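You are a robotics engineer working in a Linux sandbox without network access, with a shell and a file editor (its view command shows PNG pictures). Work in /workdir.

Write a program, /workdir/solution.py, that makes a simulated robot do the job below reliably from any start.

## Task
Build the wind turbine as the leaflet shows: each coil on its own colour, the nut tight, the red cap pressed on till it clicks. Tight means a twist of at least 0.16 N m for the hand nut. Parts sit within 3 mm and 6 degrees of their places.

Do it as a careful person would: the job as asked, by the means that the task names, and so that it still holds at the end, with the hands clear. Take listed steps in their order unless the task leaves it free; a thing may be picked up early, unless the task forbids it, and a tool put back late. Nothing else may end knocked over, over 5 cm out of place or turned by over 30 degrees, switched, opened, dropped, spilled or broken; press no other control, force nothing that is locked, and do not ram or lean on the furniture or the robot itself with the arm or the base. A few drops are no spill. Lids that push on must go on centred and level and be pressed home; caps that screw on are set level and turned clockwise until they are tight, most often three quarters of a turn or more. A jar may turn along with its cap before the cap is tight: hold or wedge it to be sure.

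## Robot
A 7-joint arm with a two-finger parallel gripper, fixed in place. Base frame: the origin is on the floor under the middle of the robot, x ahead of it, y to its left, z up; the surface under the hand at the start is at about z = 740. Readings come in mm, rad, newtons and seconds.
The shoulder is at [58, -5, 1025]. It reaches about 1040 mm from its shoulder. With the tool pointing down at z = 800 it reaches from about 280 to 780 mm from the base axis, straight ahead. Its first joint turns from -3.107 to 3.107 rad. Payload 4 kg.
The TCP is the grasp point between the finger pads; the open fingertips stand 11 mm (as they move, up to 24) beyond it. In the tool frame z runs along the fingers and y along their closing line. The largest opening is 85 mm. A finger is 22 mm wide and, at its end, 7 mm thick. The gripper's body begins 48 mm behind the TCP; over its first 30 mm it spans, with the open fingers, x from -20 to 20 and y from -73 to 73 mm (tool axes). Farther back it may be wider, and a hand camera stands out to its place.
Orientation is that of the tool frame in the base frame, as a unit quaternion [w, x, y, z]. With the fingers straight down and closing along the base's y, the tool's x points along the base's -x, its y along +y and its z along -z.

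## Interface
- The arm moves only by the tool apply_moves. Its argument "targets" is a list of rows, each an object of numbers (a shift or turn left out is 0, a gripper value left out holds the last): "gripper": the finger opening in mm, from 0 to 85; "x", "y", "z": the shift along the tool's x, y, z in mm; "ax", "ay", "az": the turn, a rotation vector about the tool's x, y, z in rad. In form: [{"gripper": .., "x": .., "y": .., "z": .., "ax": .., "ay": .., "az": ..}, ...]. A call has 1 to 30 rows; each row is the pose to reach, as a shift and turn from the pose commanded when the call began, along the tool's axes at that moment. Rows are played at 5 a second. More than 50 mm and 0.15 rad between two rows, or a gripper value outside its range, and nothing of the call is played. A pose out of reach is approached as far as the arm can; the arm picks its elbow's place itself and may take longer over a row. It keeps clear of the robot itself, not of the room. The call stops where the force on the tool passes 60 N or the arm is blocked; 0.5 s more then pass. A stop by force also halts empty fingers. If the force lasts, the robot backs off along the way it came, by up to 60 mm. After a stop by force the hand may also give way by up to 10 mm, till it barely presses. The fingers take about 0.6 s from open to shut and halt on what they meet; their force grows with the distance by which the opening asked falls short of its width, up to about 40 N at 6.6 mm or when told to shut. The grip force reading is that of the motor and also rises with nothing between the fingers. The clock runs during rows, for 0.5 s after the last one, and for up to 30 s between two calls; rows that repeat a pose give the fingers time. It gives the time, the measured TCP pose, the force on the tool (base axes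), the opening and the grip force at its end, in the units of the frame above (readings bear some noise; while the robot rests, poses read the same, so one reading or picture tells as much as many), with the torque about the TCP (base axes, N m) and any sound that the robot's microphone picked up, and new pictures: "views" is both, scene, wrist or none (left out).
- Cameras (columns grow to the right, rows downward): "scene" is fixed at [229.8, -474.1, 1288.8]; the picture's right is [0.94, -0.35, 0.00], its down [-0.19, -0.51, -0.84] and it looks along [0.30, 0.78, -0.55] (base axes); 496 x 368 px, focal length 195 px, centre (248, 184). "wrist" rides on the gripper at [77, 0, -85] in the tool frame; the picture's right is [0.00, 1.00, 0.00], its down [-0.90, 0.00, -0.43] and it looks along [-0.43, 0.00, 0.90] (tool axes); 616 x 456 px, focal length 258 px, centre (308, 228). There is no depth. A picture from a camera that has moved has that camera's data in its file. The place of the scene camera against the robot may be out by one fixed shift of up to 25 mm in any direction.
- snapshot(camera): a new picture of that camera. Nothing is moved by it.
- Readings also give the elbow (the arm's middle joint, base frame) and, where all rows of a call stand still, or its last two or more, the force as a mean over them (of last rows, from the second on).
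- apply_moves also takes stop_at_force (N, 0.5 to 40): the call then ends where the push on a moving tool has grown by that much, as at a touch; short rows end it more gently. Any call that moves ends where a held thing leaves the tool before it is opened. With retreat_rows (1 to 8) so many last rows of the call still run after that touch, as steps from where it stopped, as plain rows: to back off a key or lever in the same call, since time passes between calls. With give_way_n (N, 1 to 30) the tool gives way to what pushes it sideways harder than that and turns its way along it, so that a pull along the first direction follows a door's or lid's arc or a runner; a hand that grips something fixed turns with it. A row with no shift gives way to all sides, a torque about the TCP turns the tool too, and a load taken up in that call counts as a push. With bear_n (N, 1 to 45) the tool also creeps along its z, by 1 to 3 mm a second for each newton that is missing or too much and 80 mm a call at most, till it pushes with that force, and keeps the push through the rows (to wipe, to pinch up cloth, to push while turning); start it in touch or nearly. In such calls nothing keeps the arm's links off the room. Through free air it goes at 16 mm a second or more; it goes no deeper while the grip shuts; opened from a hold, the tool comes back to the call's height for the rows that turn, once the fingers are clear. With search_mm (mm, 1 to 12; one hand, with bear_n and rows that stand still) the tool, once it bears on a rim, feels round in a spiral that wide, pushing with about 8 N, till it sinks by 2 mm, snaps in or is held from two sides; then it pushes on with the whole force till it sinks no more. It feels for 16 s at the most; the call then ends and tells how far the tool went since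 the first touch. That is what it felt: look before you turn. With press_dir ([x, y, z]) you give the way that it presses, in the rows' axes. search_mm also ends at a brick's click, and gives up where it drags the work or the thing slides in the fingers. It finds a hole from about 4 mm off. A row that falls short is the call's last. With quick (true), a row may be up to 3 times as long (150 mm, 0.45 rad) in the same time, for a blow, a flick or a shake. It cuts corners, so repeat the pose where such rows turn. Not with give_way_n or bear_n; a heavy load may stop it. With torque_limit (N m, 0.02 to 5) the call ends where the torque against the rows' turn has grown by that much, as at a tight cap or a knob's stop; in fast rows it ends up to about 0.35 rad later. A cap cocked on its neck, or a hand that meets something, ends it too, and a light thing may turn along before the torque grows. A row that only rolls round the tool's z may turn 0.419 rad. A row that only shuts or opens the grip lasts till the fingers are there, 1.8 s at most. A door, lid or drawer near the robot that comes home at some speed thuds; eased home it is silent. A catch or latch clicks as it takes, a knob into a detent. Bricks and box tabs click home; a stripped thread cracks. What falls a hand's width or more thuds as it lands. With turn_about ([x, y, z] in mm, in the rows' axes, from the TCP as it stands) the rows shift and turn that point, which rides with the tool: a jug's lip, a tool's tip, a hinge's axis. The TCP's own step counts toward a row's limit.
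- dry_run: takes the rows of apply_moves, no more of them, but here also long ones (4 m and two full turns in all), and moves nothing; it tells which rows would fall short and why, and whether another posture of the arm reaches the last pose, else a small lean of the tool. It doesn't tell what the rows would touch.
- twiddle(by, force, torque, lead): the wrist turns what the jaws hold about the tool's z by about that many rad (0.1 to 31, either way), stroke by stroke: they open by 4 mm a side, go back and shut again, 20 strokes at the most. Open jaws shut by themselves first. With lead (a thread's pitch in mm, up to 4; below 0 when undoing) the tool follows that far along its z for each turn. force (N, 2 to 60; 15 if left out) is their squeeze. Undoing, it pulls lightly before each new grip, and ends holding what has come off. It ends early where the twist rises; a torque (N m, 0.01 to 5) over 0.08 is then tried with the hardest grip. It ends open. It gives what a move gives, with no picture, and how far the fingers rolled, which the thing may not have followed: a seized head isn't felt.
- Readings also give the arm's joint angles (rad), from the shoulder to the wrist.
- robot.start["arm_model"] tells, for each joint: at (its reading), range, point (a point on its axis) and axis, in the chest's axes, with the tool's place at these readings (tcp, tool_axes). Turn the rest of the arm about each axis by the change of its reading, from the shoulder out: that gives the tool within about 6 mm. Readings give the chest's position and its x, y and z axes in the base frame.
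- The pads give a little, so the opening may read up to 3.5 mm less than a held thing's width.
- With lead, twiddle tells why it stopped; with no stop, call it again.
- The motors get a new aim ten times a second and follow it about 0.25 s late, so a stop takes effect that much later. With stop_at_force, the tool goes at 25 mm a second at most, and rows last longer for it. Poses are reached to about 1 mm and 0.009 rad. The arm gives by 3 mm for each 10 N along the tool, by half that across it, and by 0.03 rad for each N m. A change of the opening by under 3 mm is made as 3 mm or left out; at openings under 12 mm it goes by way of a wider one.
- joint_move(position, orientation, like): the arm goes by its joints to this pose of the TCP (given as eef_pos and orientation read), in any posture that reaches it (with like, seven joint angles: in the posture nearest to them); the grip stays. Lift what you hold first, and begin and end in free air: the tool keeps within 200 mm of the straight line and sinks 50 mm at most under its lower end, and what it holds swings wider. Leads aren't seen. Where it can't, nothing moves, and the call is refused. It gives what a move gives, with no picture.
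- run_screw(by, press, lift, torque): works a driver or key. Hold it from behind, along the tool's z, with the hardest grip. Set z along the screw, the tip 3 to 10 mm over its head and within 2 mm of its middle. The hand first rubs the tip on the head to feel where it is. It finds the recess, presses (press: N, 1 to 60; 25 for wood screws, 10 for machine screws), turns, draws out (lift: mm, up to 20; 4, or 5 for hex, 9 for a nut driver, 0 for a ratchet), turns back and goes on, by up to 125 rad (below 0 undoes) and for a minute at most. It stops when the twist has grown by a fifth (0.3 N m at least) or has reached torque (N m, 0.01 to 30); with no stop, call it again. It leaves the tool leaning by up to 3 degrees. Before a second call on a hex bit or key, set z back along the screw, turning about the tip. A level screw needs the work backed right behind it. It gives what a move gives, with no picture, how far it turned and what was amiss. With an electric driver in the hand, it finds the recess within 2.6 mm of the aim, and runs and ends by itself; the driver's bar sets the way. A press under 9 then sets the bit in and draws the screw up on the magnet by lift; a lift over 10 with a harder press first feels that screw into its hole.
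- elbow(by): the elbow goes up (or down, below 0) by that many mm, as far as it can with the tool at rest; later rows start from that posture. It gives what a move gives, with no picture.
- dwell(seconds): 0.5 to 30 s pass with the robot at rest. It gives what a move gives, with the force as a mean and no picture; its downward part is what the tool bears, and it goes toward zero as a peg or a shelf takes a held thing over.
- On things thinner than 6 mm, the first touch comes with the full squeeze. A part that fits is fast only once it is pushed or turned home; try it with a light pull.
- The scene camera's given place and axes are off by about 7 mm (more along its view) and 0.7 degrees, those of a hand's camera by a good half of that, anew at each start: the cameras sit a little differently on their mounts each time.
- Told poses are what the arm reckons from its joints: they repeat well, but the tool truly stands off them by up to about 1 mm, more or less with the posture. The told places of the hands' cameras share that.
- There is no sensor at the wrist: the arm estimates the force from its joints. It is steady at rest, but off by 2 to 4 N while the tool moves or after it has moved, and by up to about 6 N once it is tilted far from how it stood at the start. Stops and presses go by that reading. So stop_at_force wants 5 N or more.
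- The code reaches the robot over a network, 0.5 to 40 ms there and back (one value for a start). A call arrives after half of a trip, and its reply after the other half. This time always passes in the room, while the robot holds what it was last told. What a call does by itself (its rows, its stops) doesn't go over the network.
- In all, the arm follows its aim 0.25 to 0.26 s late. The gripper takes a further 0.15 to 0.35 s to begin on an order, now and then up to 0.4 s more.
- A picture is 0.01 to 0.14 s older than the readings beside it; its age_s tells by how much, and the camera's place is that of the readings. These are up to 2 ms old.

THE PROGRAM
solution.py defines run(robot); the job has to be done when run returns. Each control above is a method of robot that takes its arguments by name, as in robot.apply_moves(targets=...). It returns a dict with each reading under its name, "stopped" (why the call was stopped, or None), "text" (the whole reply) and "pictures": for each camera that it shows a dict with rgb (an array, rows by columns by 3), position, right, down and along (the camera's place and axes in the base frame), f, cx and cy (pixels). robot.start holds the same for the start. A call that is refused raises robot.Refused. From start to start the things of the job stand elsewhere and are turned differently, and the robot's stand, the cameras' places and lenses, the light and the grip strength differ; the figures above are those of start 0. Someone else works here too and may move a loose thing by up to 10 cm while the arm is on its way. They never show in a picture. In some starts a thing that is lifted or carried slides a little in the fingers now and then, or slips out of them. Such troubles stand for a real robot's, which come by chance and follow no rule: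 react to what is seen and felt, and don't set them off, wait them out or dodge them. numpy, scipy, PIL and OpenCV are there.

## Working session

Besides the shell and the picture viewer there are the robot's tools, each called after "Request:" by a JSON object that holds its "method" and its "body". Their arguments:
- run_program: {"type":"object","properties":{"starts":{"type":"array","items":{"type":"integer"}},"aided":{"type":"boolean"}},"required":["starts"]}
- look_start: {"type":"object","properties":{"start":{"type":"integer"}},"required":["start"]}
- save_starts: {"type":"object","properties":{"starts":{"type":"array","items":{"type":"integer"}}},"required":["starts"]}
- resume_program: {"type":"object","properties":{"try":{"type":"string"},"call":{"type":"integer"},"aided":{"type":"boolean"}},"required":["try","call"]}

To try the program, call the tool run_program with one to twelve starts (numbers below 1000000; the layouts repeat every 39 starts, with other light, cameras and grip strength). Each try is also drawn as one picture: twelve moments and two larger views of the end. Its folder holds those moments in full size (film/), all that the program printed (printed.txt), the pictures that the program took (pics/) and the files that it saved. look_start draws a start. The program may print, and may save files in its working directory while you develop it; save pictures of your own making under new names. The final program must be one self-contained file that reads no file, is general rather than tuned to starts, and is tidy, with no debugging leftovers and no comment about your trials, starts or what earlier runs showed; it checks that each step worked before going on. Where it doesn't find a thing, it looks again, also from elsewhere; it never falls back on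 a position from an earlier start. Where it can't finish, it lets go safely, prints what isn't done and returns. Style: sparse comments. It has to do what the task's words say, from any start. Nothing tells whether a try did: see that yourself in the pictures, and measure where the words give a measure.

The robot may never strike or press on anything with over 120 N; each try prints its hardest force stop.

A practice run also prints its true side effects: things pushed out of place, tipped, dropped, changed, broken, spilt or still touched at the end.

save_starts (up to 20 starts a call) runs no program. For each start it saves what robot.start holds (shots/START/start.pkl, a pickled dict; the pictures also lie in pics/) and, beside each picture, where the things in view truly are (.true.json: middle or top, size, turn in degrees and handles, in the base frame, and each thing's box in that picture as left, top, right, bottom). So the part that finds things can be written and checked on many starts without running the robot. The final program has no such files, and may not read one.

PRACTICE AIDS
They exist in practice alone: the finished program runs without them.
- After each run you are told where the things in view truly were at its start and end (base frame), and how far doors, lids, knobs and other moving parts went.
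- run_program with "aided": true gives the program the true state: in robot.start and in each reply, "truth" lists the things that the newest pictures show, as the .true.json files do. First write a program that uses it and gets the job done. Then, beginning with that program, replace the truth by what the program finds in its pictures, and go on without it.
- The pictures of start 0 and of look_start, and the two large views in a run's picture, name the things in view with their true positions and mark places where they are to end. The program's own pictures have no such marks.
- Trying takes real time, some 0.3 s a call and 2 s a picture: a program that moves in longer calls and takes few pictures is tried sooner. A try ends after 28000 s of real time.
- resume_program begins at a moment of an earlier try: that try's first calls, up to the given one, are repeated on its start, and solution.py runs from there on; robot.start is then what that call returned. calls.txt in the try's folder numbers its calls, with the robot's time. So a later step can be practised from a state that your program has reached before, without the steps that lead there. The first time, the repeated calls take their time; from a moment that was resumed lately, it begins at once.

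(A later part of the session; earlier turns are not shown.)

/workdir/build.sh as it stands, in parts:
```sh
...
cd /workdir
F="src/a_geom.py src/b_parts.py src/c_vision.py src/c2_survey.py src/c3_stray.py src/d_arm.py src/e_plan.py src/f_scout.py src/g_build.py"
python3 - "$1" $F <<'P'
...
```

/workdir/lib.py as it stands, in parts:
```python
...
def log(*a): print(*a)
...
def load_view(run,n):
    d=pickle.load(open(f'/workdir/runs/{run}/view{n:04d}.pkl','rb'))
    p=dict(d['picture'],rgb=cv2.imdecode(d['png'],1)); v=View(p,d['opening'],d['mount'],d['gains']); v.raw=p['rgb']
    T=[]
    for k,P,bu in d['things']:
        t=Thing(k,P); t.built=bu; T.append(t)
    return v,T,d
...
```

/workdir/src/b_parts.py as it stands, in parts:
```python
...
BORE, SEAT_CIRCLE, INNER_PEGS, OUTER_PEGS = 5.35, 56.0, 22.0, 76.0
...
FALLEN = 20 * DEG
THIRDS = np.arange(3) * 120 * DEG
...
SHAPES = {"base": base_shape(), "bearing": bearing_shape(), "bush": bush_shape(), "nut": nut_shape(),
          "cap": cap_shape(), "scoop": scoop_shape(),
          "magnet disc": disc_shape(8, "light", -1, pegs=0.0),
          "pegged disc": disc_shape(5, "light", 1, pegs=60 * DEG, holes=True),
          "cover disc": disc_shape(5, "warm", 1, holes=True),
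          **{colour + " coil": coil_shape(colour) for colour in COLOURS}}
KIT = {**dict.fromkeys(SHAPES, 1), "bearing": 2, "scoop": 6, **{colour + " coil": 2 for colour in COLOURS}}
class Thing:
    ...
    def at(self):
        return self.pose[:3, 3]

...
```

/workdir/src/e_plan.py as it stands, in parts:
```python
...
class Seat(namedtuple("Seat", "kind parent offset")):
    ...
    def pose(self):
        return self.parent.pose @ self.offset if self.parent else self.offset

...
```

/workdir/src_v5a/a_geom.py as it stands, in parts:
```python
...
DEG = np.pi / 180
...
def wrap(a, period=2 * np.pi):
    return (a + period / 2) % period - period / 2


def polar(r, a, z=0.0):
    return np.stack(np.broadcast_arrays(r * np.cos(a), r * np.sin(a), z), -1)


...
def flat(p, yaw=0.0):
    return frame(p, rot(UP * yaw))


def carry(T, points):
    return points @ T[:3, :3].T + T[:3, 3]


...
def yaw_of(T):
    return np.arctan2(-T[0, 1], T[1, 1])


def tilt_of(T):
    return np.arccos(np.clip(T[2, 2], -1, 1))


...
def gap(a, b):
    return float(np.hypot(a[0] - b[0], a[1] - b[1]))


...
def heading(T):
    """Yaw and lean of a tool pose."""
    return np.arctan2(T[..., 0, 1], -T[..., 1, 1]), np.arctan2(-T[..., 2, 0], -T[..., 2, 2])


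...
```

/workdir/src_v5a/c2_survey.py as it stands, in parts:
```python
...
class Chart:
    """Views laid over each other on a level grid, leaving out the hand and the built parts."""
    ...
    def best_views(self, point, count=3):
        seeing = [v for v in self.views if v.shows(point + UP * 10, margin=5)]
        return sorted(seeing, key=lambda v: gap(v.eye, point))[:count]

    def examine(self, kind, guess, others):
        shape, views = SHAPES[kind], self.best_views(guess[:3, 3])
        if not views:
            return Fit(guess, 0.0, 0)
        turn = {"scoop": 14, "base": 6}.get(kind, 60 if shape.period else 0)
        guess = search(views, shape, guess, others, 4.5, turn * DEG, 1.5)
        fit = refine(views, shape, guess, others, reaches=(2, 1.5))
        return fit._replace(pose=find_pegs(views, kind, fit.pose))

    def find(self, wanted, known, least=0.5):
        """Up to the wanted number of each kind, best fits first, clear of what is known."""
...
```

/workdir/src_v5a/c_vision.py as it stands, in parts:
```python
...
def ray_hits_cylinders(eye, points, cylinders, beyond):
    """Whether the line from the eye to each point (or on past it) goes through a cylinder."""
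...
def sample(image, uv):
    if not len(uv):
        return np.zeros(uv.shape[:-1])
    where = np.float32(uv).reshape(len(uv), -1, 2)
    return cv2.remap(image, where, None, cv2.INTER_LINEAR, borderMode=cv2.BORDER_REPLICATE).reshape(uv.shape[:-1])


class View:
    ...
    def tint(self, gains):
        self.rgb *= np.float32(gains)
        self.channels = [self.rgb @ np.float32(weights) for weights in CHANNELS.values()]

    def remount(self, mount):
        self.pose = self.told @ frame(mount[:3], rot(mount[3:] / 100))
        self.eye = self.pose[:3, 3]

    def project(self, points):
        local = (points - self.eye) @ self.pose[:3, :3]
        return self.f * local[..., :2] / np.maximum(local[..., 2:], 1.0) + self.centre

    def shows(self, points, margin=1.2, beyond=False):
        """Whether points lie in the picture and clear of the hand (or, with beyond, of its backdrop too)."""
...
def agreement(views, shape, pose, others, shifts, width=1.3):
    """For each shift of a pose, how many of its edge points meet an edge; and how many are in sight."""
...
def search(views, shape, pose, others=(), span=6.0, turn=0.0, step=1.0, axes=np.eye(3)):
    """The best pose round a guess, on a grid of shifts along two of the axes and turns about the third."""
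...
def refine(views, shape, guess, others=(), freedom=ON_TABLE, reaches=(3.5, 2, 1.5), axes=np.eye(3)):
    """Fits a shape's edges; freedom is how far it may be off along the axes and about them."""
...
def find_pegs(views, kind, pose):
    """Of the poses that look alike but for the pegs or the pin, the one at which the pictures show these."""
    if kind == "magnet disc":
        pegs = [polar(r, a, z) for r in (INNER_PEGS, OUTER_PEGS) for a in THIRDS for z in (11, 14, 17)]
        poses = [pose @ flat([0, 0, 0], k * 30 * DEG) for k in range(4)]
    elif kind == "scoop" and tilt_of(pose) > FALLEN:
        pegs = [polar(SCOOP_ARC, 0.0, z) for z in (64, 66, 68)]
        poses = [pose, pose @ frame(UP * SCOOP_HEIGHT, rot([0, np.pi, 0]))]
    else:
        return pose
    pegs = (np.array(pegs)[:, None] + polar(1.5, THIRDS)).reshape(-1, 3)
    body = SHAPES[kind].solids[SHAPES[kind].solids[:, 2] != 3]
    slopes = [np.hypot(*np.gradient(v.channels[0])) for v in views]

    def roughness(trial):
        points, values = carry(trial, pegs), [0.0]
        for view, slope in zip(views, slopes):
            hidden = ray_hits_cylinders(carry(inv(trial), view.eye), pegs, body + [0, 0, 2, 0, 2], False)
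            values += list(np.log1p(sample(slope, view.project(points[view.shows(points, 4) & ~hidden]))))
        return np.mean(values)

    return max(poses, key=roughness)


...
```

View /workdir/v/a.png

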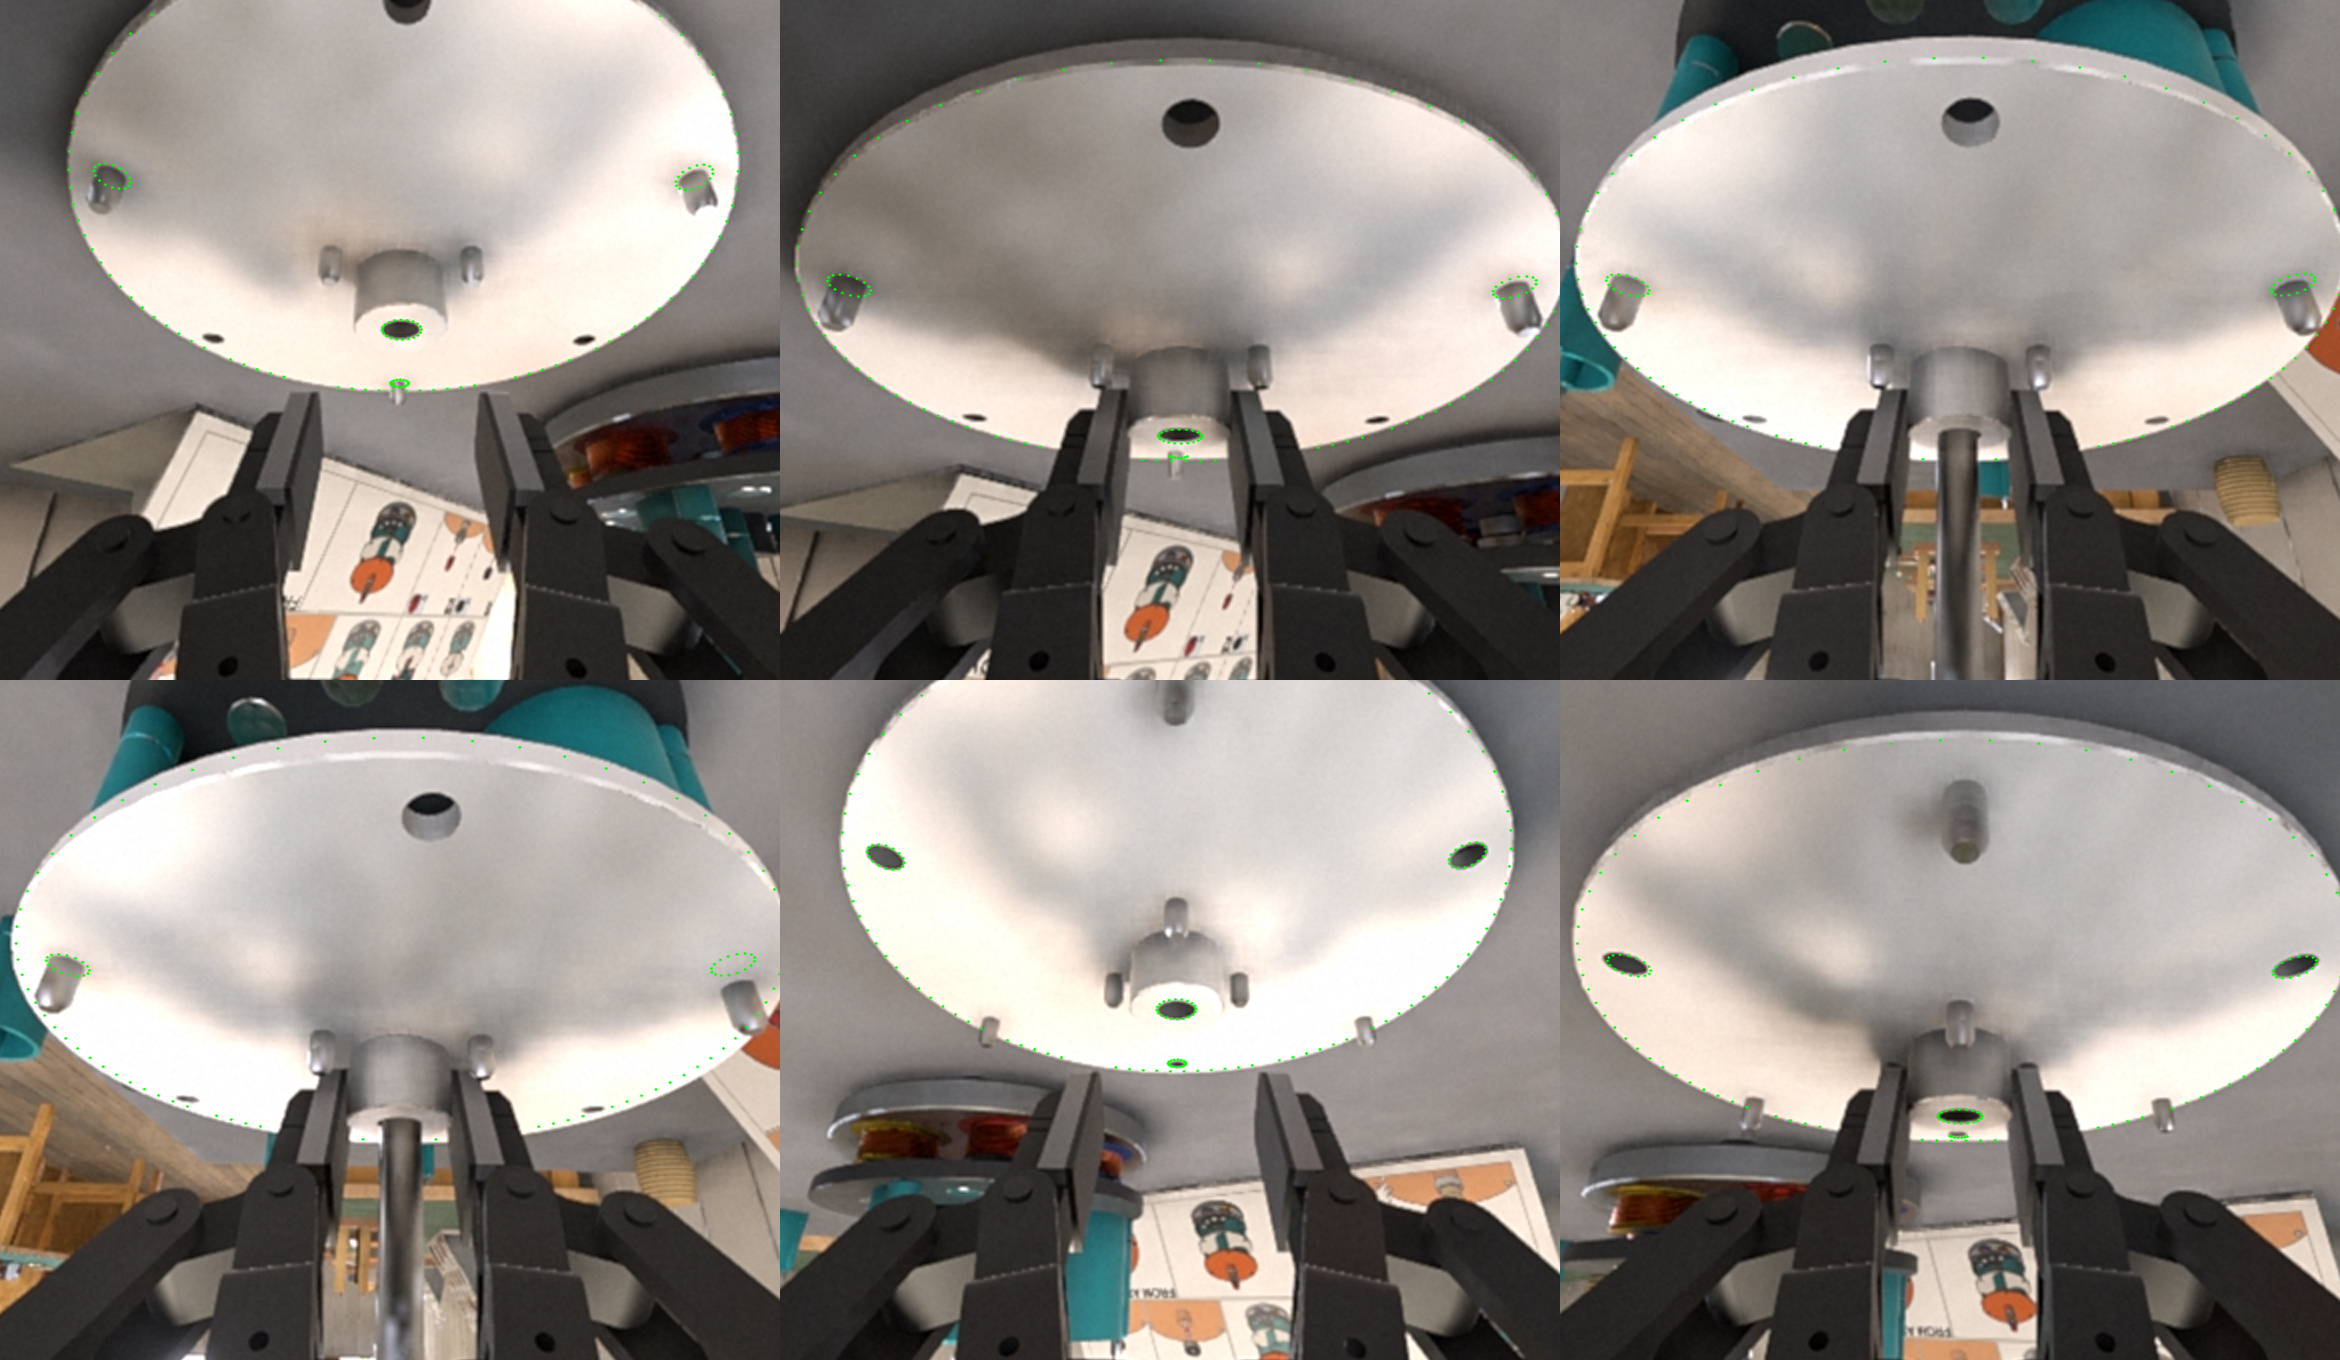

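```bash
cd /workdir; cat > t17.py <<'E'
from lib import *
import re
def first_survey(run):
    log_=open(f'runs/{run}/log.txt').read()
    m=re.search(r'\[(\d+) .*SURVEY missing',log_); end=int(m[1])
    ns=sorted(int(f[-8:-4]) for f in glob.glob(f'runs/{run}/view*.pkl'))
    nxt=[n for n in ns if n>end][0]; _,T,d=load_view(run,nxt); V=[]
    for n in [n for n in ns if n<=end]:
        v,_,dd=load_view(run,n)
        if abs(v.tool[2,3]-1040)<5 and abs(heading(v.tool)[0])<0.05 and abs(heading(v.tool)[1]+25*DEG)<0.02:
            v.tint(d['gains']/dd['gains']); v.remount(d['mount']); V.append(v)
    return V[-8:] if len(V)<12 else V[8:],T
if __name__=='__main__':
  for r in sorted(glob.glob('runs/018*')+glob.glob('runs/02[134]*')):
    run=r[5:]; V,T=first_survey(run); P=[t for t in T if t.kind=='pegged disc']
    if not P: continue
    p=P[0]; ch=Chart(V,p.at[2]); views=ch.best_views(p.at); out=[]
    for a in (0,60):
        g=search(views,p.shape,p.pose@flat([0,0,0],a*DEG),(),0,4*DEG,0.7)
        f=refine(views,p.shape,g,(),reaches=(2,1.5))
        sc=agreement(views,p.shape,f.pose,(),np.zeros((1,3)))[0][0]
        res=[f.quality,sc]
        for radii in ((22,),(76,)):
            pegs=np.array([polar(r_,b+60*DEG,z) for r_ in radii for b in THIRDS for z in (8,11,14)])
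            pegs=(pegs[:,None]+polar(1.5,THIRDS)).reshape(-1,3); body=p.shape.solids[:2]; vals=[]
            for v in views:
                pts=carry(f.pose,pegs); hid=ray_hits_cylinders(carry(inv(f.pose),v.eye),pegs,body+[0,0,2,0,2],False)
                vals+=list(np.log1p(sample(np.hypot(*np.gradient(v.channels[0])),v.project(pts[v.shows(pts,4)&~hid]))))
            res.append(np.mean(vals))
        holes=carry(f.pose,polar(76,THIRDS,5))
        res.append(np.mean(np.concatenate([sample(v.channels[0],v.project(holes[v.shows(holes,4)])) for v in views])))
        out.append(res)
    print(run,round(yaw_of(p.pose)/DEG),np.array(out[0]),np.array(out[1]),flush=True)
E
OMP_NUM_THREADS=1 python3 t17.py
```

```text
018_start1 47 [  1.   472.87   3.07   3.23  79.82] [  0.94 460.47   1.47   3.68 151.42]
018_start13 -50 [  1.   472.76   3.08   3.12  73.66] [  0.93 453.79   1.3    3.58 151.87]
018_start15 -43 [  1.   471.92   3.24   3.18  85.92] [  0.95 457.24   1.65   3.64 154.6 ]
018_start16 -47 [  1.   440.88   3.33   3.3   60.84] [  0.92 440.66   1.67   3.8  145.6 ]
018_start17 -36 [  0.99 426.71   2.93   3.04  71.41] [  0.93 418.5    1.6    3.52 134.99]
018_start2 -50 [  0.98 451.5    3.09   3.03  79.7 ] [  0.91 421.34   1.05   3.52 155.65]
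018_start4 7 [  1.   413.25   3.     3.07  92.97] [  0.94 388.99   1.46   3.44 143.36]
021_start0 -43 [  1.   456.82   3.15   3.28  64.36] [  0.91 430.28   1.33   3.7  140.21]
021_start10 -33 [  0.98 432.49   2.61   2.7   83.96] [  0.89 422.85   0.72   3.5  146.61]
021_start14 -8 [  0.99 462.68   3.11   3.15  67.44] [  0.93 442.23   1.44   3.78 151.84]
021_start3 -34 [  0.99 439.79   3.1    3.05  77.77] [  0.89 428.99   1.45   3.71 160.35]
021_start5 56 [  1.   472.68   3.1    3.07  79.12] [  0.9  451.26   1.45   3.58 155.34]
021_start6 -60 [  0.98 448.71   2.9    2.86  87.35] [  0.92 418.7    1.16   3.38 149.89]
021_start8 -49 [  1.   473.94   3.3    3.22  77.26] [  0.92 454.19   1.52   3.92 161.8 ]
021_start9 -30 [  0.99 466.67   3.08   3.01  82.03] [  0.92 453.41   1.52   3.6  154.03]
023_start11 -34 [  1.   451.52   3.08   3.31  76.57] [  0.94 417.08   1.05   3.59 145.69]
023_start12 -45 [  1.   472.51   3.16   3.21  81.45] [  0.94 461.83   1.33   3.6  130.63]
023_start18 -60 [  0.98 473.68   3.16   3.28  96.62] [  0.92 459.19   1.59   3.82 168.73]
023_start19 59 [  1.   472.69   3.11   3.16  75.9 ] [  0.88 444.37   1.49   3.56 146.05]
023_start43 7 [  1.   410.85   3.14   3.37  77.39] [  0.95 389.11   1.45   3.54 138.34]
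023_start5 56 [  1.   473.42   2.99   3.2   84.69] [  0.9  460.92   1.49   3.53 141.18]
023_start7 -50 [  0.97 443.62   3.17   3.05  77.06] [  0.89 447.06   1.51   3.72 155.84]
023_start9 -30 [  0.97 467.72   3.07   3.04  84.1 ] [  0.89 456.3    1.56   3.65 155.96]
024_start20 -50 [  0.97 453.59   3.02   3.1   87.32] [  0.9  430.29   1.54   3.65 156.95]
024_start21 -50 [  1.   472.6    3.05   3.19  72.96] [  0.95 459.36   1.44   3.64 149.93]
024_start22 50 [  0.93 449.57   1.46   3.58 131.97] [  0.99 442.95   3.01   3.12  78.07]
024_start23 13 [  1.   437.32   3.33   3.22  57.03] [  0.92 421.44   1.53   3.9  145.69]
024_start24 -28 [  1.   471.93   2.98   3.46  62.9 ] [  0.91 447.08   1.74   3.81 153.74]
024_start25 -50 [  0.99 466.62   3.14   3.35  70.27] [  0.92 452.42   1.34   3.66 134.74]
024_start26 -50 [  0.99 469.65   3.36   3.31  65.24] [  0.95 454.03   1.69   3.76 145.11]
024_start27 33 [  1.   439.91   3.4    3.34  63.42] [  0.94 422.47   1.51   3.61 141.05]
```

```bash
cd /workdir; python3 - <<'E'
def sub(p,a,b):
    s=open(p).read(); assert s.count(a)==1,(p,a,s.count(a)); open(p,'w').write(s.replace(a,b))
sub('src/c_vision.py','''    elif kind == "scoop" and tilt_of(pose) > FALLEN:
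''','''    elif kind == "pegged disc":
        pegs = [polar(INNER_PEGS, a + SHAPES[kind].pegs, z) for a in THIRDS for z in (8, 11, 14)]
        poses = [pose, pose @ flat([0, 0, 0], 60 * DEG)]
    elif kind == "scoop" and tilt_of(pose) > FALLEN:
''')
sub('src/c2_survey.py','''        fit = refine(views, shape, guess, others, reaches=(2, 1.5))
        return fit._replace(pose=find_pegs(views, kind, fit.pose))
''','''        fit = refine(views, shape, guess, others, reaches=(2, 1.5))
        pose = find_pegs(views, kind, fit.pose)
        return fit if np.allclose(pose, fit.pose) else refine(views, shape, pose, others, reaches=(2, 1.5))
''')
E
cat > t18.py <<'E'
from t17 import *
for r in sorted(glob.glob('runs/018*')+glob.glob('runs/02[134]*')):
    run=r[5:]; V,T=first_survey(run); base=[t for t in T if t.built]
    ch=Chart(V,base[0].at[2]); F=ch.find({k:1 for k in KIT if k.endswith('disc')},base)
    print(run,[(t.kind[:3],round(float(gap(t.at,u.at)),1),round(wrap(yaw_of(t.pose)-yaw_of(u.pose),120*DEG)/DEG,1),round(float(t.merit),2)) for t in F for u in T if u.kind==t.kind],flush=True)
E
OMP_NUM_THREADS=1 python3 t18.py | sed 's/np.float64//g'
for s in 24; do awk -F'[][ ]' '$2>=0 && $2<=175' runs/024_start$s/log.txt | grep -v " pic \|found\|CHECKP\|travel\| hold \|track\|sight\|taken\|grip" | sed -E 's/ [0-9]+s [0-9]+r\]/]/' | cut -c1-160; done
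```

```text
018_start1 [('cov', 0.0, (0.0), 1.0), ('peg', 0.0, (0.0), 1.0), ('mag', 0.0, (0.0), 0.99)]
018_start13 [('cov', 0.0, (0.0), 0.97), ('peg', 0.0, (-0.0), 1.0), ('mag', 0.0, (-0.0), 0.98)]
018_start15 [('cov', 0.0, (-0.0), 0.98), ('peg', 0.0, (-0.0), 1.0), ('mag', 0.0, (0.0), 0.99)]
018_start16 [('cov', 0.1, (0.0), 0.95), ('mag', 0.0, (0.0), 0.99), ('peg', 0.0, (0.0), 0.99)]
018_start17 [('cov', 0.0, (-0.0), 0.74), ('mag', 0.0, (-0.0), 0.99), ('peg', 0.0, (0.1), 0.99)]
018_start2 [('cov', 0.5, (0.0), 0.99), ('peg', 0.1, (-0.0), 0.98), ('mag', 0.3, (0.0), 0.98)]
018_start4 [('cov', 0.0, (0.0), 1.0), ('peg', 0.1, (-0.0), 1.0), ('mag', 0.0, (0.0), 0.99)]
021_start0 [('cov', 0.0, (0.0), 1.0), ('peg', 0.0, (-0.0), 1.0), ('mag', 0.0, (-0.0), 1.0)]
021_start10 [('cov', 0.0, (0.0), 0.86), ('peg', 0.0, (-0.0), 1.0), ('mag', 0.0, (0.0), 0.99)]
021_start14 [('cov', 0.0, (-0.0), 0.99), ('peg', 0.0, (-0.0), 0.99), ('mag', 0.0, (0.0), 0.98)]
021_start3 [('cov', 0.1, (-0.0), 0.99), ('mag', 0.0, (-0.0), 0.99), ('peg', 0.0, (0.0), 0.99)]
021_start5 [('cov', 0.0, (-0.0), 0.99), ('peg', 0.1, (-0.0), 1.0), ('mag', 0.0, (0.0), 0.98)]
021_start6 [('cov', 0.0, (0.0), 0.99), ('peg', 0.1, (-0.4), 0.97), ('mag', 0.0, (-0.0), 0.97)]
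021_start8 [('cov', 0.0, (-0.0), 1.0), ('peg', 0.1, (-0.0), 1.0), ('mag', 0.1, (0.0), 0.98)]
021_start9 [('cov', 0.1, (-0.1), 0.98), ('peg', 0.2, (0.0), 0.99), ('mag', 0.0, (0.0), 0.99)]
023_start11 [('cov', 0.0, (0.0), 0.95), ('peg', 0.0, (0.0), 1.0), ('mag', 0.0, (0.0), 1.0)]
023_start12 [('cov', 0.0, (0.0), 0.99), ('peg', 0.0, (0.0), 1.0), ('mag', 0.0, (0.0), 0.98)]
023_start18 [('cov', 0.1, (-0.0), 0.98), ('mag', 0.0, (0.0), 0.98), ('peg', 0.1, (0.0), 0.98)]
023_start19 [('cov', 0.0, (0.0), 0.97), ('peg', 0.0, (-0.0), 1.0), ('mag', 0.0, (-0.0), 0.98)]
023_start43 [('cov', 0.0, (-0.0), 1.0), ('peg', 0.0, (0.0), 1.0), ('mag', 0.0, (-0.0), 0.99)]
023_start5 [('cov', 0.1, (0.0), 1.0), ('peg', 0.0, (0.0), 1.0), ('mag', 0.0, (0.0), 0.98)]
023_start7 [('cov', 0.0, (0.0), 0.97), ('mag', 0.0, (-0.0), 0.97), ('peg', 0.1, (0.2), 0.95)]
023_start9 [('cov', 0.0, (0.0), 1.0), ('mag', 0.0, (0.0), 0.99), ('peg', 0.0, (0.0), 0.96)]
024_start20 [('cov', 0.0, (0.0), 0.96), ('mag', 0.0, (-0.0), 0.98), ('peg', 0.0, (0.0), 0.97)]
024_start21 [('cov', 0.0, (0.0), 0.94), ('peg', 0.0, (0.0), 1.0), ('mag', 0.0, (0.0), 0.99)]
024_start22 [('cov', 0.0, (0.0), 0.94), ('peg', 0.2, (-60.0), 0.99), ('mag', 0.0, (-0.0), 0.97)]
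024_start23 [('cov', 0.0, (0.0), 0.98), ('peg', 0.0, (0.0), 1.0), ('mag', 0.0, (-0.0), 1.0)]
024_start24 [('cov', 0.0, (0.0), 0.95), ('peg', 0.0, (0.0), 1.0), ('mag', 0.0, (0.0), 0.99)]
024_start25 [('cov', 0.0, (0.0), 0.95), ('peg', 0.0, (0.0), 0.99), ('mag', 0.0, (0.0), 0.98)]
024_start26 [('cov', 0.0, (0.0), 0.98), ('mag', 0.0, (0.0), 1.0), ('peg', 0.0, (0.0), 0.99)]
024_start27 [('cov', 0.0, (0.0), 0.99), ('peg', 0.0, (0.0), 1.0), ('mag', 0.0, (-0.0), 0.99)]
[23] calibrated [ 2.84  3.26 -0.67  0.88 -0.77  0.55] [687.33  99.25 740.  ] -0.13540911577289635 0.04160786 6
[23] TROUBLE the pictures of the base do not agree 
[44] calibrated [ 1.29  8.74  0.35  0.98 -0.7   0.52] [746.74  76.75 740.  ] -1.958325803410402 0.9942857 5
[58] calibrated [ 2.2   0.79 -0.62  0.87 -0.62  0.49] [754.36  75.61 740.33] -1.9483006169539065 0.9882353 11
[58] SURVEY missing {}
[58] PULL [-64.62  -7.04  -0.  ]
[64]    pulled 9.9 [ 3.3  0.7 -0.5] [0.22, -0.03, 0.34]
[68] plan yellow coil 0 10.5 [0, 0]
[80]    down -0.2 [-1.2 -0.7  1.6] [0.12, 0.13, -0.2, -0.13, -0.23, 0.13]
[84]    placed yellow coil [0.04, -0.23, -0.1, 0.0, 0.0, 0.0] 0.91 55
[84] plan yellow coil 0 14.7 [0, 0]
[96]    down -0.01 [-1.7 -1.2  3.2] [0.73, -0.22, -0.01, 0.16, 0.14, -0.18]
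[100]    placed yellow coil [-0.38, -0.33, -0.24, 0.0, 0.0, 0.0] 0.95 55
[100] plan blue coil 0 10.7 [0, 0]
[108] SHORT stopped in row 5: the held thing left the tool; the commanded pose is now the measured one
[108] TROUBLE the blue coil did not come up 
[141] SURVEY missing {'blue coil': 1}
[141]    placed blue coil [-1.34, 2.21, -0.29, 0.0, 0.0, 0.0] 0.23 165
[141]    placed blue coil [-0.68, -0.57, -0.22, 0.0, 0.0, 0.0] 0.29 159
[141] SUSPECT blue coil [538.   256.   758.33] 90
[151]    stray blue coil free 0.72 [538.37 257.41 758.38] 89 -> 0.71 [538.37 257.48 758.33] 90 510
[151] SUSPECT blue coil [717.07 122.5  765.85] 0
[151] SUSPECT blue coil [659.07  28.5  765.85] 0
[151] SUSPECT blue coil [675.07  80.5  765.85] 0
[151] SUSPECT blue coil [630.   130.   748.33] 0
[151] plan blue coil 18 5.5 [35, -55]
[164]    down 0.09 [-3.  -1.1  4.2] [-0.12, 0.12, 0.06, -0.07, -0.14, -0.13]
[168]    placed blue coil [-0.39, 0.43, -0.24, 0.0, 0.0, 0.0] 1.0 42
[168] plan blue coil 0 10.5 [0, 0]
```

```bash
cd /workdir; grep -E "^41[3-9] " runs/024_start22/replies.txt | cut -c1-900; for s in 20 22 24 25 26; do echo == $s; grep -E "roll|left|twiddle|rolled" runs/024_start$s/log.txt | grep -v "left the tool" | sed -E 's/ [0-9]+s [0-9]+r\]/]/' | grep -v "roll -" | grep -v " left " | cut -c1-210; done
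```

```text
413 apply_moves {'targets': 21, 'stop_at_force': 15} clock: 864.4 | eef_pos: [577.6, 228.7, 1037.5] | orientation: [0.216, -0.67, 0.679, 0.21] | ft_force: [0.7, 0.8, -1.8] | wrist_torque: [-0.08, 0.05, -0.05] | grip_width: 21.8 | grip_force: 0.0 | joint angles: [0.059, 0.543, -0.063, 1.337, -0.613, 1.237, -1.497] | elbow: [276.9, 6.9, 1385.0] | joints allow a turn about the tool's z of: [1.745, -5.76] | chest position: [-0.2, 0.2, 1024.9] | chest axes: [[1.0, 0.0, 0.0], [0.0, 1.0, 0.0], [0.0, 0.0, 1.0]]
414 apply_moves {'targets': 20} clock: 869.3 | eef_pos: [372.0, -329.4, 1038.9] | orientation: [0.001, 0.976, 0.001, 0.217] | ft_force: [-0.1, 0.9, -0.1] | wrist_torque: [-0.04, 0.1, 0.11] | grip_width: 85.1 | grip_force: 0.1 | joint angles: [-1.515, 0.246, -0.555, 1.74, -0.284, 0.962, 1.127] | elbow: [59.0, -99.1, 1434.1] | joints allow a turn about the tool's z of: [4.363, -3.316] | chest position: [-0.3, 0.2, 1024.9] | chest axes: [[1.0, 0.0, 0.0001], [0.0, 1.0, 0.0], [-0.0001, 0.0, 1.0]]
415 apply_moves {'targets': 1, 'views': 'wrist'} clock: 870.0 | eef_pos: [372.1, -329.3, 1038.8] | orientation: [0.001, 0.976, 0.0, 0.216] | ft_force: [0.5, 1.4, 0.0] | mean force: [0.51, 1.49, -0.13] | wrist_torque: [-0.09, 0.16, 0.09] | grip_width: 85.1 | grip_force: 0.1 | joint angles: [-1.513, 0.246, -0.553, 1.74, -0.284, 0.963, 1.126] | elbow: [59.0, -99.1, 1434.1] | joints allow a turn about the tool's z of: [4.363, -3.316] | chest position: [-0.2, 0.2, 1024.9] | chest axes: [[1.0, 0.0, 0.0], [0.0, 1.0, 0.0], [0.0, 0.0, 1.0]]
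416 joint_move {'position': [373.70324901139696, -330.0749039237297, 1039.4858237235653], 'orientation': [0.00016770181573935676, 0.9762397478851333, 0.00023346282562285972, 0.2166930363910689], 'like': [-1.06503901569552, 0.20474569289749045, -0.0, 1.7477992560517654, -0.45079640302110063, 1.0145996877332337, 1.2728310264517433]} clock: 872.1 | eef_pos: [373.5, -329.5, 1039.8] | orientation: [0.001, 0.976, 0.0, 0.216] | ft_force: [0.0, 1.2, -0.4] | wrist_torque: [-0.17, -0.03, -0.04] | grip_width: 85.1 | grip_force: 0.1 | joint angles: [-1.091, 0.204, -0.026, 1.747, -0.443, 1.014, 1.269] | elbow: [93.8, -77.9, 1437.2] | chest position: [-0.2, 0.2, 1024.9] | chest axes: [[1.0, 0.0, 0.0], [0.0, 1.0, 0.0], [0.0, 0.0, 1.0]]
417 apply_moves {'targets': 7} clock: 874.5 | eef_pos: [373.9, -109.5, 1040.1] | orientation: [0.001, 0.976, 0.0, 0.217] | ft_force: [0.0, -0.1, -1.4] | wrist_torque: [0.12, -0.13, 0.2] | grip_width: 85.1 | grip_force: 0.0 | joint angles: [-0.702, -0.187, -0.129, 2.14, -0.342, 0.838, 0.754] | elbow: [-4.0, 47.1, 1438.0] | joints allow a turn about the tool's z of: [0.0, 0.0] | chest position: [-0.2, 0.2, 1024.9] | chest axes: [[1.0, 0.0, 0.0], [0.0, 1.0, 0.0], [0.0, 0.0, 1.0]]
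418 apply_moves {'targets': 1, 'views': 'wrist'} clock: 875.3 | eef_pos: [374.3, -110.2, 1040.2] | orientation: [0.0, 0.976, 0.0, 0.216] | ft_force: [0.1, -0.7, -1.7] | mean force: [0.2, -0.53, -1.73] | wrist_torque: [0.15, -0.12, 0.25] | grip_width: 85.1 | grip_force: 0.0 | joint angles: [-0.702, -0.185, -0.126, 2.138, -0.344, 0.841, 0.759] | elbow: [-3.0, 46.1, 1438.0] | joints allow a turn about the tool's z of: [0.0, 0.0] | chest position: [-0.2, 0.2, 1024.9] | chest axes: [[1.0, 0.0, 0.0], [0.0, 1.0, 0.0], [0.0, 0.0, 1.0]]
419 apply_moves {'targets': 7} clock: 876.1 | eef_pos: [374.2, -108.8, 1040.1] | orientation: [0.0, 0.976, 0.0, 0.216] | ft_force: [0.2, 0.1, -1.7] | wrist_torque: [0.08, -0.11, 0.23] | grip_width: 85.1 | grip_force: 0.1 | joint angles: [-0.7, -0.187, -0.129, 2.14, -0.342, 0.841, 0.754] | elbow: [-3.9, 47.1, 1438.0] | out of reach, approached as far as the arm can: row 1 (row 1: the arm would meet the robot's body; short by 31.0 mm and 0.0 rad) | joints allow a turn about the tool's z of: [0.0, 0.0] | chest position: [-0.2, 0.2, 1024.9] | chest axes: [[1.0, 0.0, 0.0], [0.0, 1.0, 0.0], [0.0, 0.0, 1.0]]
== 20
[599]    roll 0.35 True 0.34 [577.53  54.71 994.28] [ 3.5 -2.8  1.9] [0.07, -0.07, 0.1] 31.3
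[601]    roll 5.41 True 5.41 [576.33  54.21 993.58] [-0.9 -2.1  2.2] [-0.23, 0.02, 0.02] 30.4
[603]    roll 5.41 True 5.41 [576.73  54.31 992.68] [-0.2 -3.6  0.8] [0.01, -0.05, 0.01] 31.3
[605]    roll 5.41 True 5.41 [576.53  54.11 991.38] [ 1.  -2.8  0.9] [-0.23, 0.04, 0.07] 31.3
[607]    roll 5.41 True 5.41 [576.43  53.91 990.18] [-0.5 -4.6  0.3] [-0.08, -0.29, 0.06] 30.4
[609]    roll 5.41 True 5.41 [576.03  53.81 988.78] [ 1.  -4.   1.3] [-0.08, 0.07, 0.04] 31.3
[611]    roll 5.41 True 5.41 [576.23  54.01 987.88] [ 0.8 -5.1  1.3] [0.27, 0.08, 0.06] 31.3
[613]    roll 5.41 False 4.81 [575.83  54.81 986.38] [0.3 0.  1.6] [-0.08, 0.24, -0.28] 30.4
[614] ingers rolled: 0.017 | strokes: 2 | stopped: the twist at the wrist rose to the torque asked for [-0.17, -0.09, -0.02]
== 22
[498]    roll 0.33 True 0.34 [641.23  49.88 993.07] [3.5 3.2 1.1] [0.01, 0.08, 0.15] 30.4
[500]    roll 5.41 True 5.42 [640.63  49.78 991.87] [ 2.9  1.3 -0.3] [0.16, 0.09, 0.13] 31.4
[502]    roll 5.41 False 4.34 [640.53  49.48 990.97] [1.5 1.1 0.7] [-0.12, 0.23, 0.13] 30.7
[505]    roll 5.41 True 5.41 [640.13  49.48 989.77] [-1.3 -1.  -0.9] [0.15, -0.03, 0.16] 30.4
[507]    roll 5.41 True 5.41 [640.83  49.78 988.57] [ 0.9 -0.5 -0.9] [0.1, 0.28, -0.03] 30.7
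[509]    roll 5.41 True 5.41 [640.33  49.78 987.47] [-1.5 -0.7 -0.6] [0.06, -0.1, 0.03] 31.4
[511]    roll 5.41 True 5.41 [640.73  49.88 986.47] [0.9 0.  0.6] [-0.05, 0.08, -0.05] 30.4
[513]    roll 5.41 True 5.41 [640.83  49.88 985.47] [-0.7  0.3 -0.7] [-0.04, 0.14, 0.12] 30.7
[515]    roll 5.41 False 5.19 [640.63  49.48 984.77] [-0.9  0.1 -0.1] [-0.11, 0.01, -0.09] 30.4
[516] ingers rolled: 0.0 | strokes: 2 | stopped: the twist at the wrist rose to the torque asked for [-0.43, 0.28, 0.11]
== 24
[480]    roll 0.63 True 0.62 [691.6   68.59 994.83] [-1.4  2.7  2. ] [-0.01, -0.06, 0.11] 30.4
[482]    roll 5.41 True 5.41 [692.    68.89 993.13] [0.6 5.2 0. ] [0.05, -0.21, 0.21] 30.7
[484]    roll 5.41 False 4.15 [691.6   69.09 992.93] [-1.4  1.2  0.3] [0.13, 0.03, 0.2] 31.4
[487]    roll 5.41 True 5.4 [691.3   68.59 991.33] [-0.3  0.1 -0.1] [-0.14, -0.18, 0.33] 31.4
[489]    roll 5.41 False 0.95 [691.5   68.99 991.43] [-1.2  0.1  0.9] [-0.06, -0.07, 0.08] 31.4
[492]    roll 5.41 True 5.41 [691.3   68.59 990.33] [-1.2 -1.6 -0.7] [0.02, -0.22, 0.1] 31.4
[494]    roll 5.41 True 5.41 [691.8   68.79 989.53] [-2.4 -0.3 -0.1] [-0.06, -0.22, 0.17] 31.4
[496]    roll 5.41 True 5.42 [691.3   68.69 987.73] [-1.  -1.1  0.7] [-0.18, -0.17, 0.15] 30.4
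[498]    roll 5.41 False 3.49 [691.8   68.69 986.93] [ 0.1 -1.4  0.5] [0.08, 0.22, 0.16] 31.4
[499] ingers rolled: 2.478 | strokes: 4 | stopped: the twist at the wrist rose to the torque asked for [0.11, -0.22, 0.32]
== 25
[363]    roll 1.25 False 0.97 [540.06 100.83 994.21] [ 0.7 -0.1 -0.6] [0.01, -0.06, -0.11] 30.7
[366]    roll 5.41 False 2.1 [539.06  99.53 993.11] [-0.7 -0.3  0.2] [-0.13, 0.04, -0.03] 30.7
[369]    roll 5.41 True 5.42 [538.26  99.03 992.51] [ 0.2 -1.8 -0.1] [-0.28, 0.03, -0.03] 31.4
[371]    roll 5.41 True 5.42 [538.66  99.33 990.71] [ 0.8 -3.9 -1.6] [0.0, -0.21, -0.11] 30.1
[373]    roll 5.41 True 5.41 [538.36  99.03 989.41] [-0.1 -5.1 -0.1] [0.06, -0.15, -0.11] 31.4
[375]    roll 5.41 True 5.42 [538.86  99.73 988.61] [-0.4 -4.   1. ] [-0.25, -0.15, 0.06] 31.4
[377]    roll 5.41 False 1.74 [539.56 100.73 988.11] [-1.  -0.5 -0.7] [0.22, -0.14, -0.14] 30.4
[380]    roll 5.41 True 5.41 [539.36  99.93 986.61] [-3.6 -2.3  1. ] [-0.25, -0.21, 0.07] 30.7
[382]    roll 5.41 True 5.41 [539.56 100.33 985.51] [-1.  -3.3 -0.3] [0.11, -0.21, 0.0] 31.4
[384]    roll 5.41 False 1.15 [539.36  99.53 985.51] [-1.2 -1.6 -0.5] [0.23, -0.29, -0.06] 30.4
[385] ingers rolled: 0.716 | strokes: 2 | stopped: the twist at the wrist rose to the torque asked for [0.01, 0.04, 0.02]
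== 26
[401]    roll 0.85 True 0.85 [592.54 151.83 994.82] [ 1.3 -0.6  0.1] [0.12, -0.39, 0.05] 30.4
[403]    roll 5.41 True 5.41 [590.74 150.93 993.62] [-4.9 -1.7  1.4] [-0.18, -0.1, 0.12] 31.2
[405]    roll 5.41 True 5.42 [590.94 150.73 992.62] [-4.7 -3.8  1.4] [0.0, 0.15, 0.01] 31.2
[407]    roll 5.41 True 5.41 [591.04 150.73 991.72] [-3.6 -0.4 -0.2] [-0.28, -0.03, 0.2] 30.4
[409]    roll 5.41 False 2.16 [590.74 150.23 991.32] [-0.1  1.1  2.1] [-0.22, -0.13, 0.14] 31.2
[412]    roll 5.41 False 4.86 [591.14 150.93 990.62] [-0.1  1.8  1.3] [-0.28, -0.26, 0.06] 31.2
[415]    roll 5.41 True 5.42 [590.54 150.63 989.32] [-2.3 -2.4  0.6] [0.03, -0.08, 0.14] 31.2
[417]    roll 5.41 False 2.36 [590.74 150.33 989.22] [-0.9  0.2  1.5] [-0.09, -0.05, -0.08] 30.8
[420]    roll 5.41 True 5.42 [590.94 150.73 988.02] [ 0.2 -0.5  1.8] [0.07, 0.07, 0.05] 30.4
[422]    roll 5.41 False 2.2 [591.04 150.73 987.12] [1.  1.3 2.9] [0.02, -0.2, -0.26] 30.8
[423] ingers rolled: 0.035 | strokes: 2 | stopped: the twist at the wrist rose to the torque asked for [-0.02, -0.13, -0.08]
```

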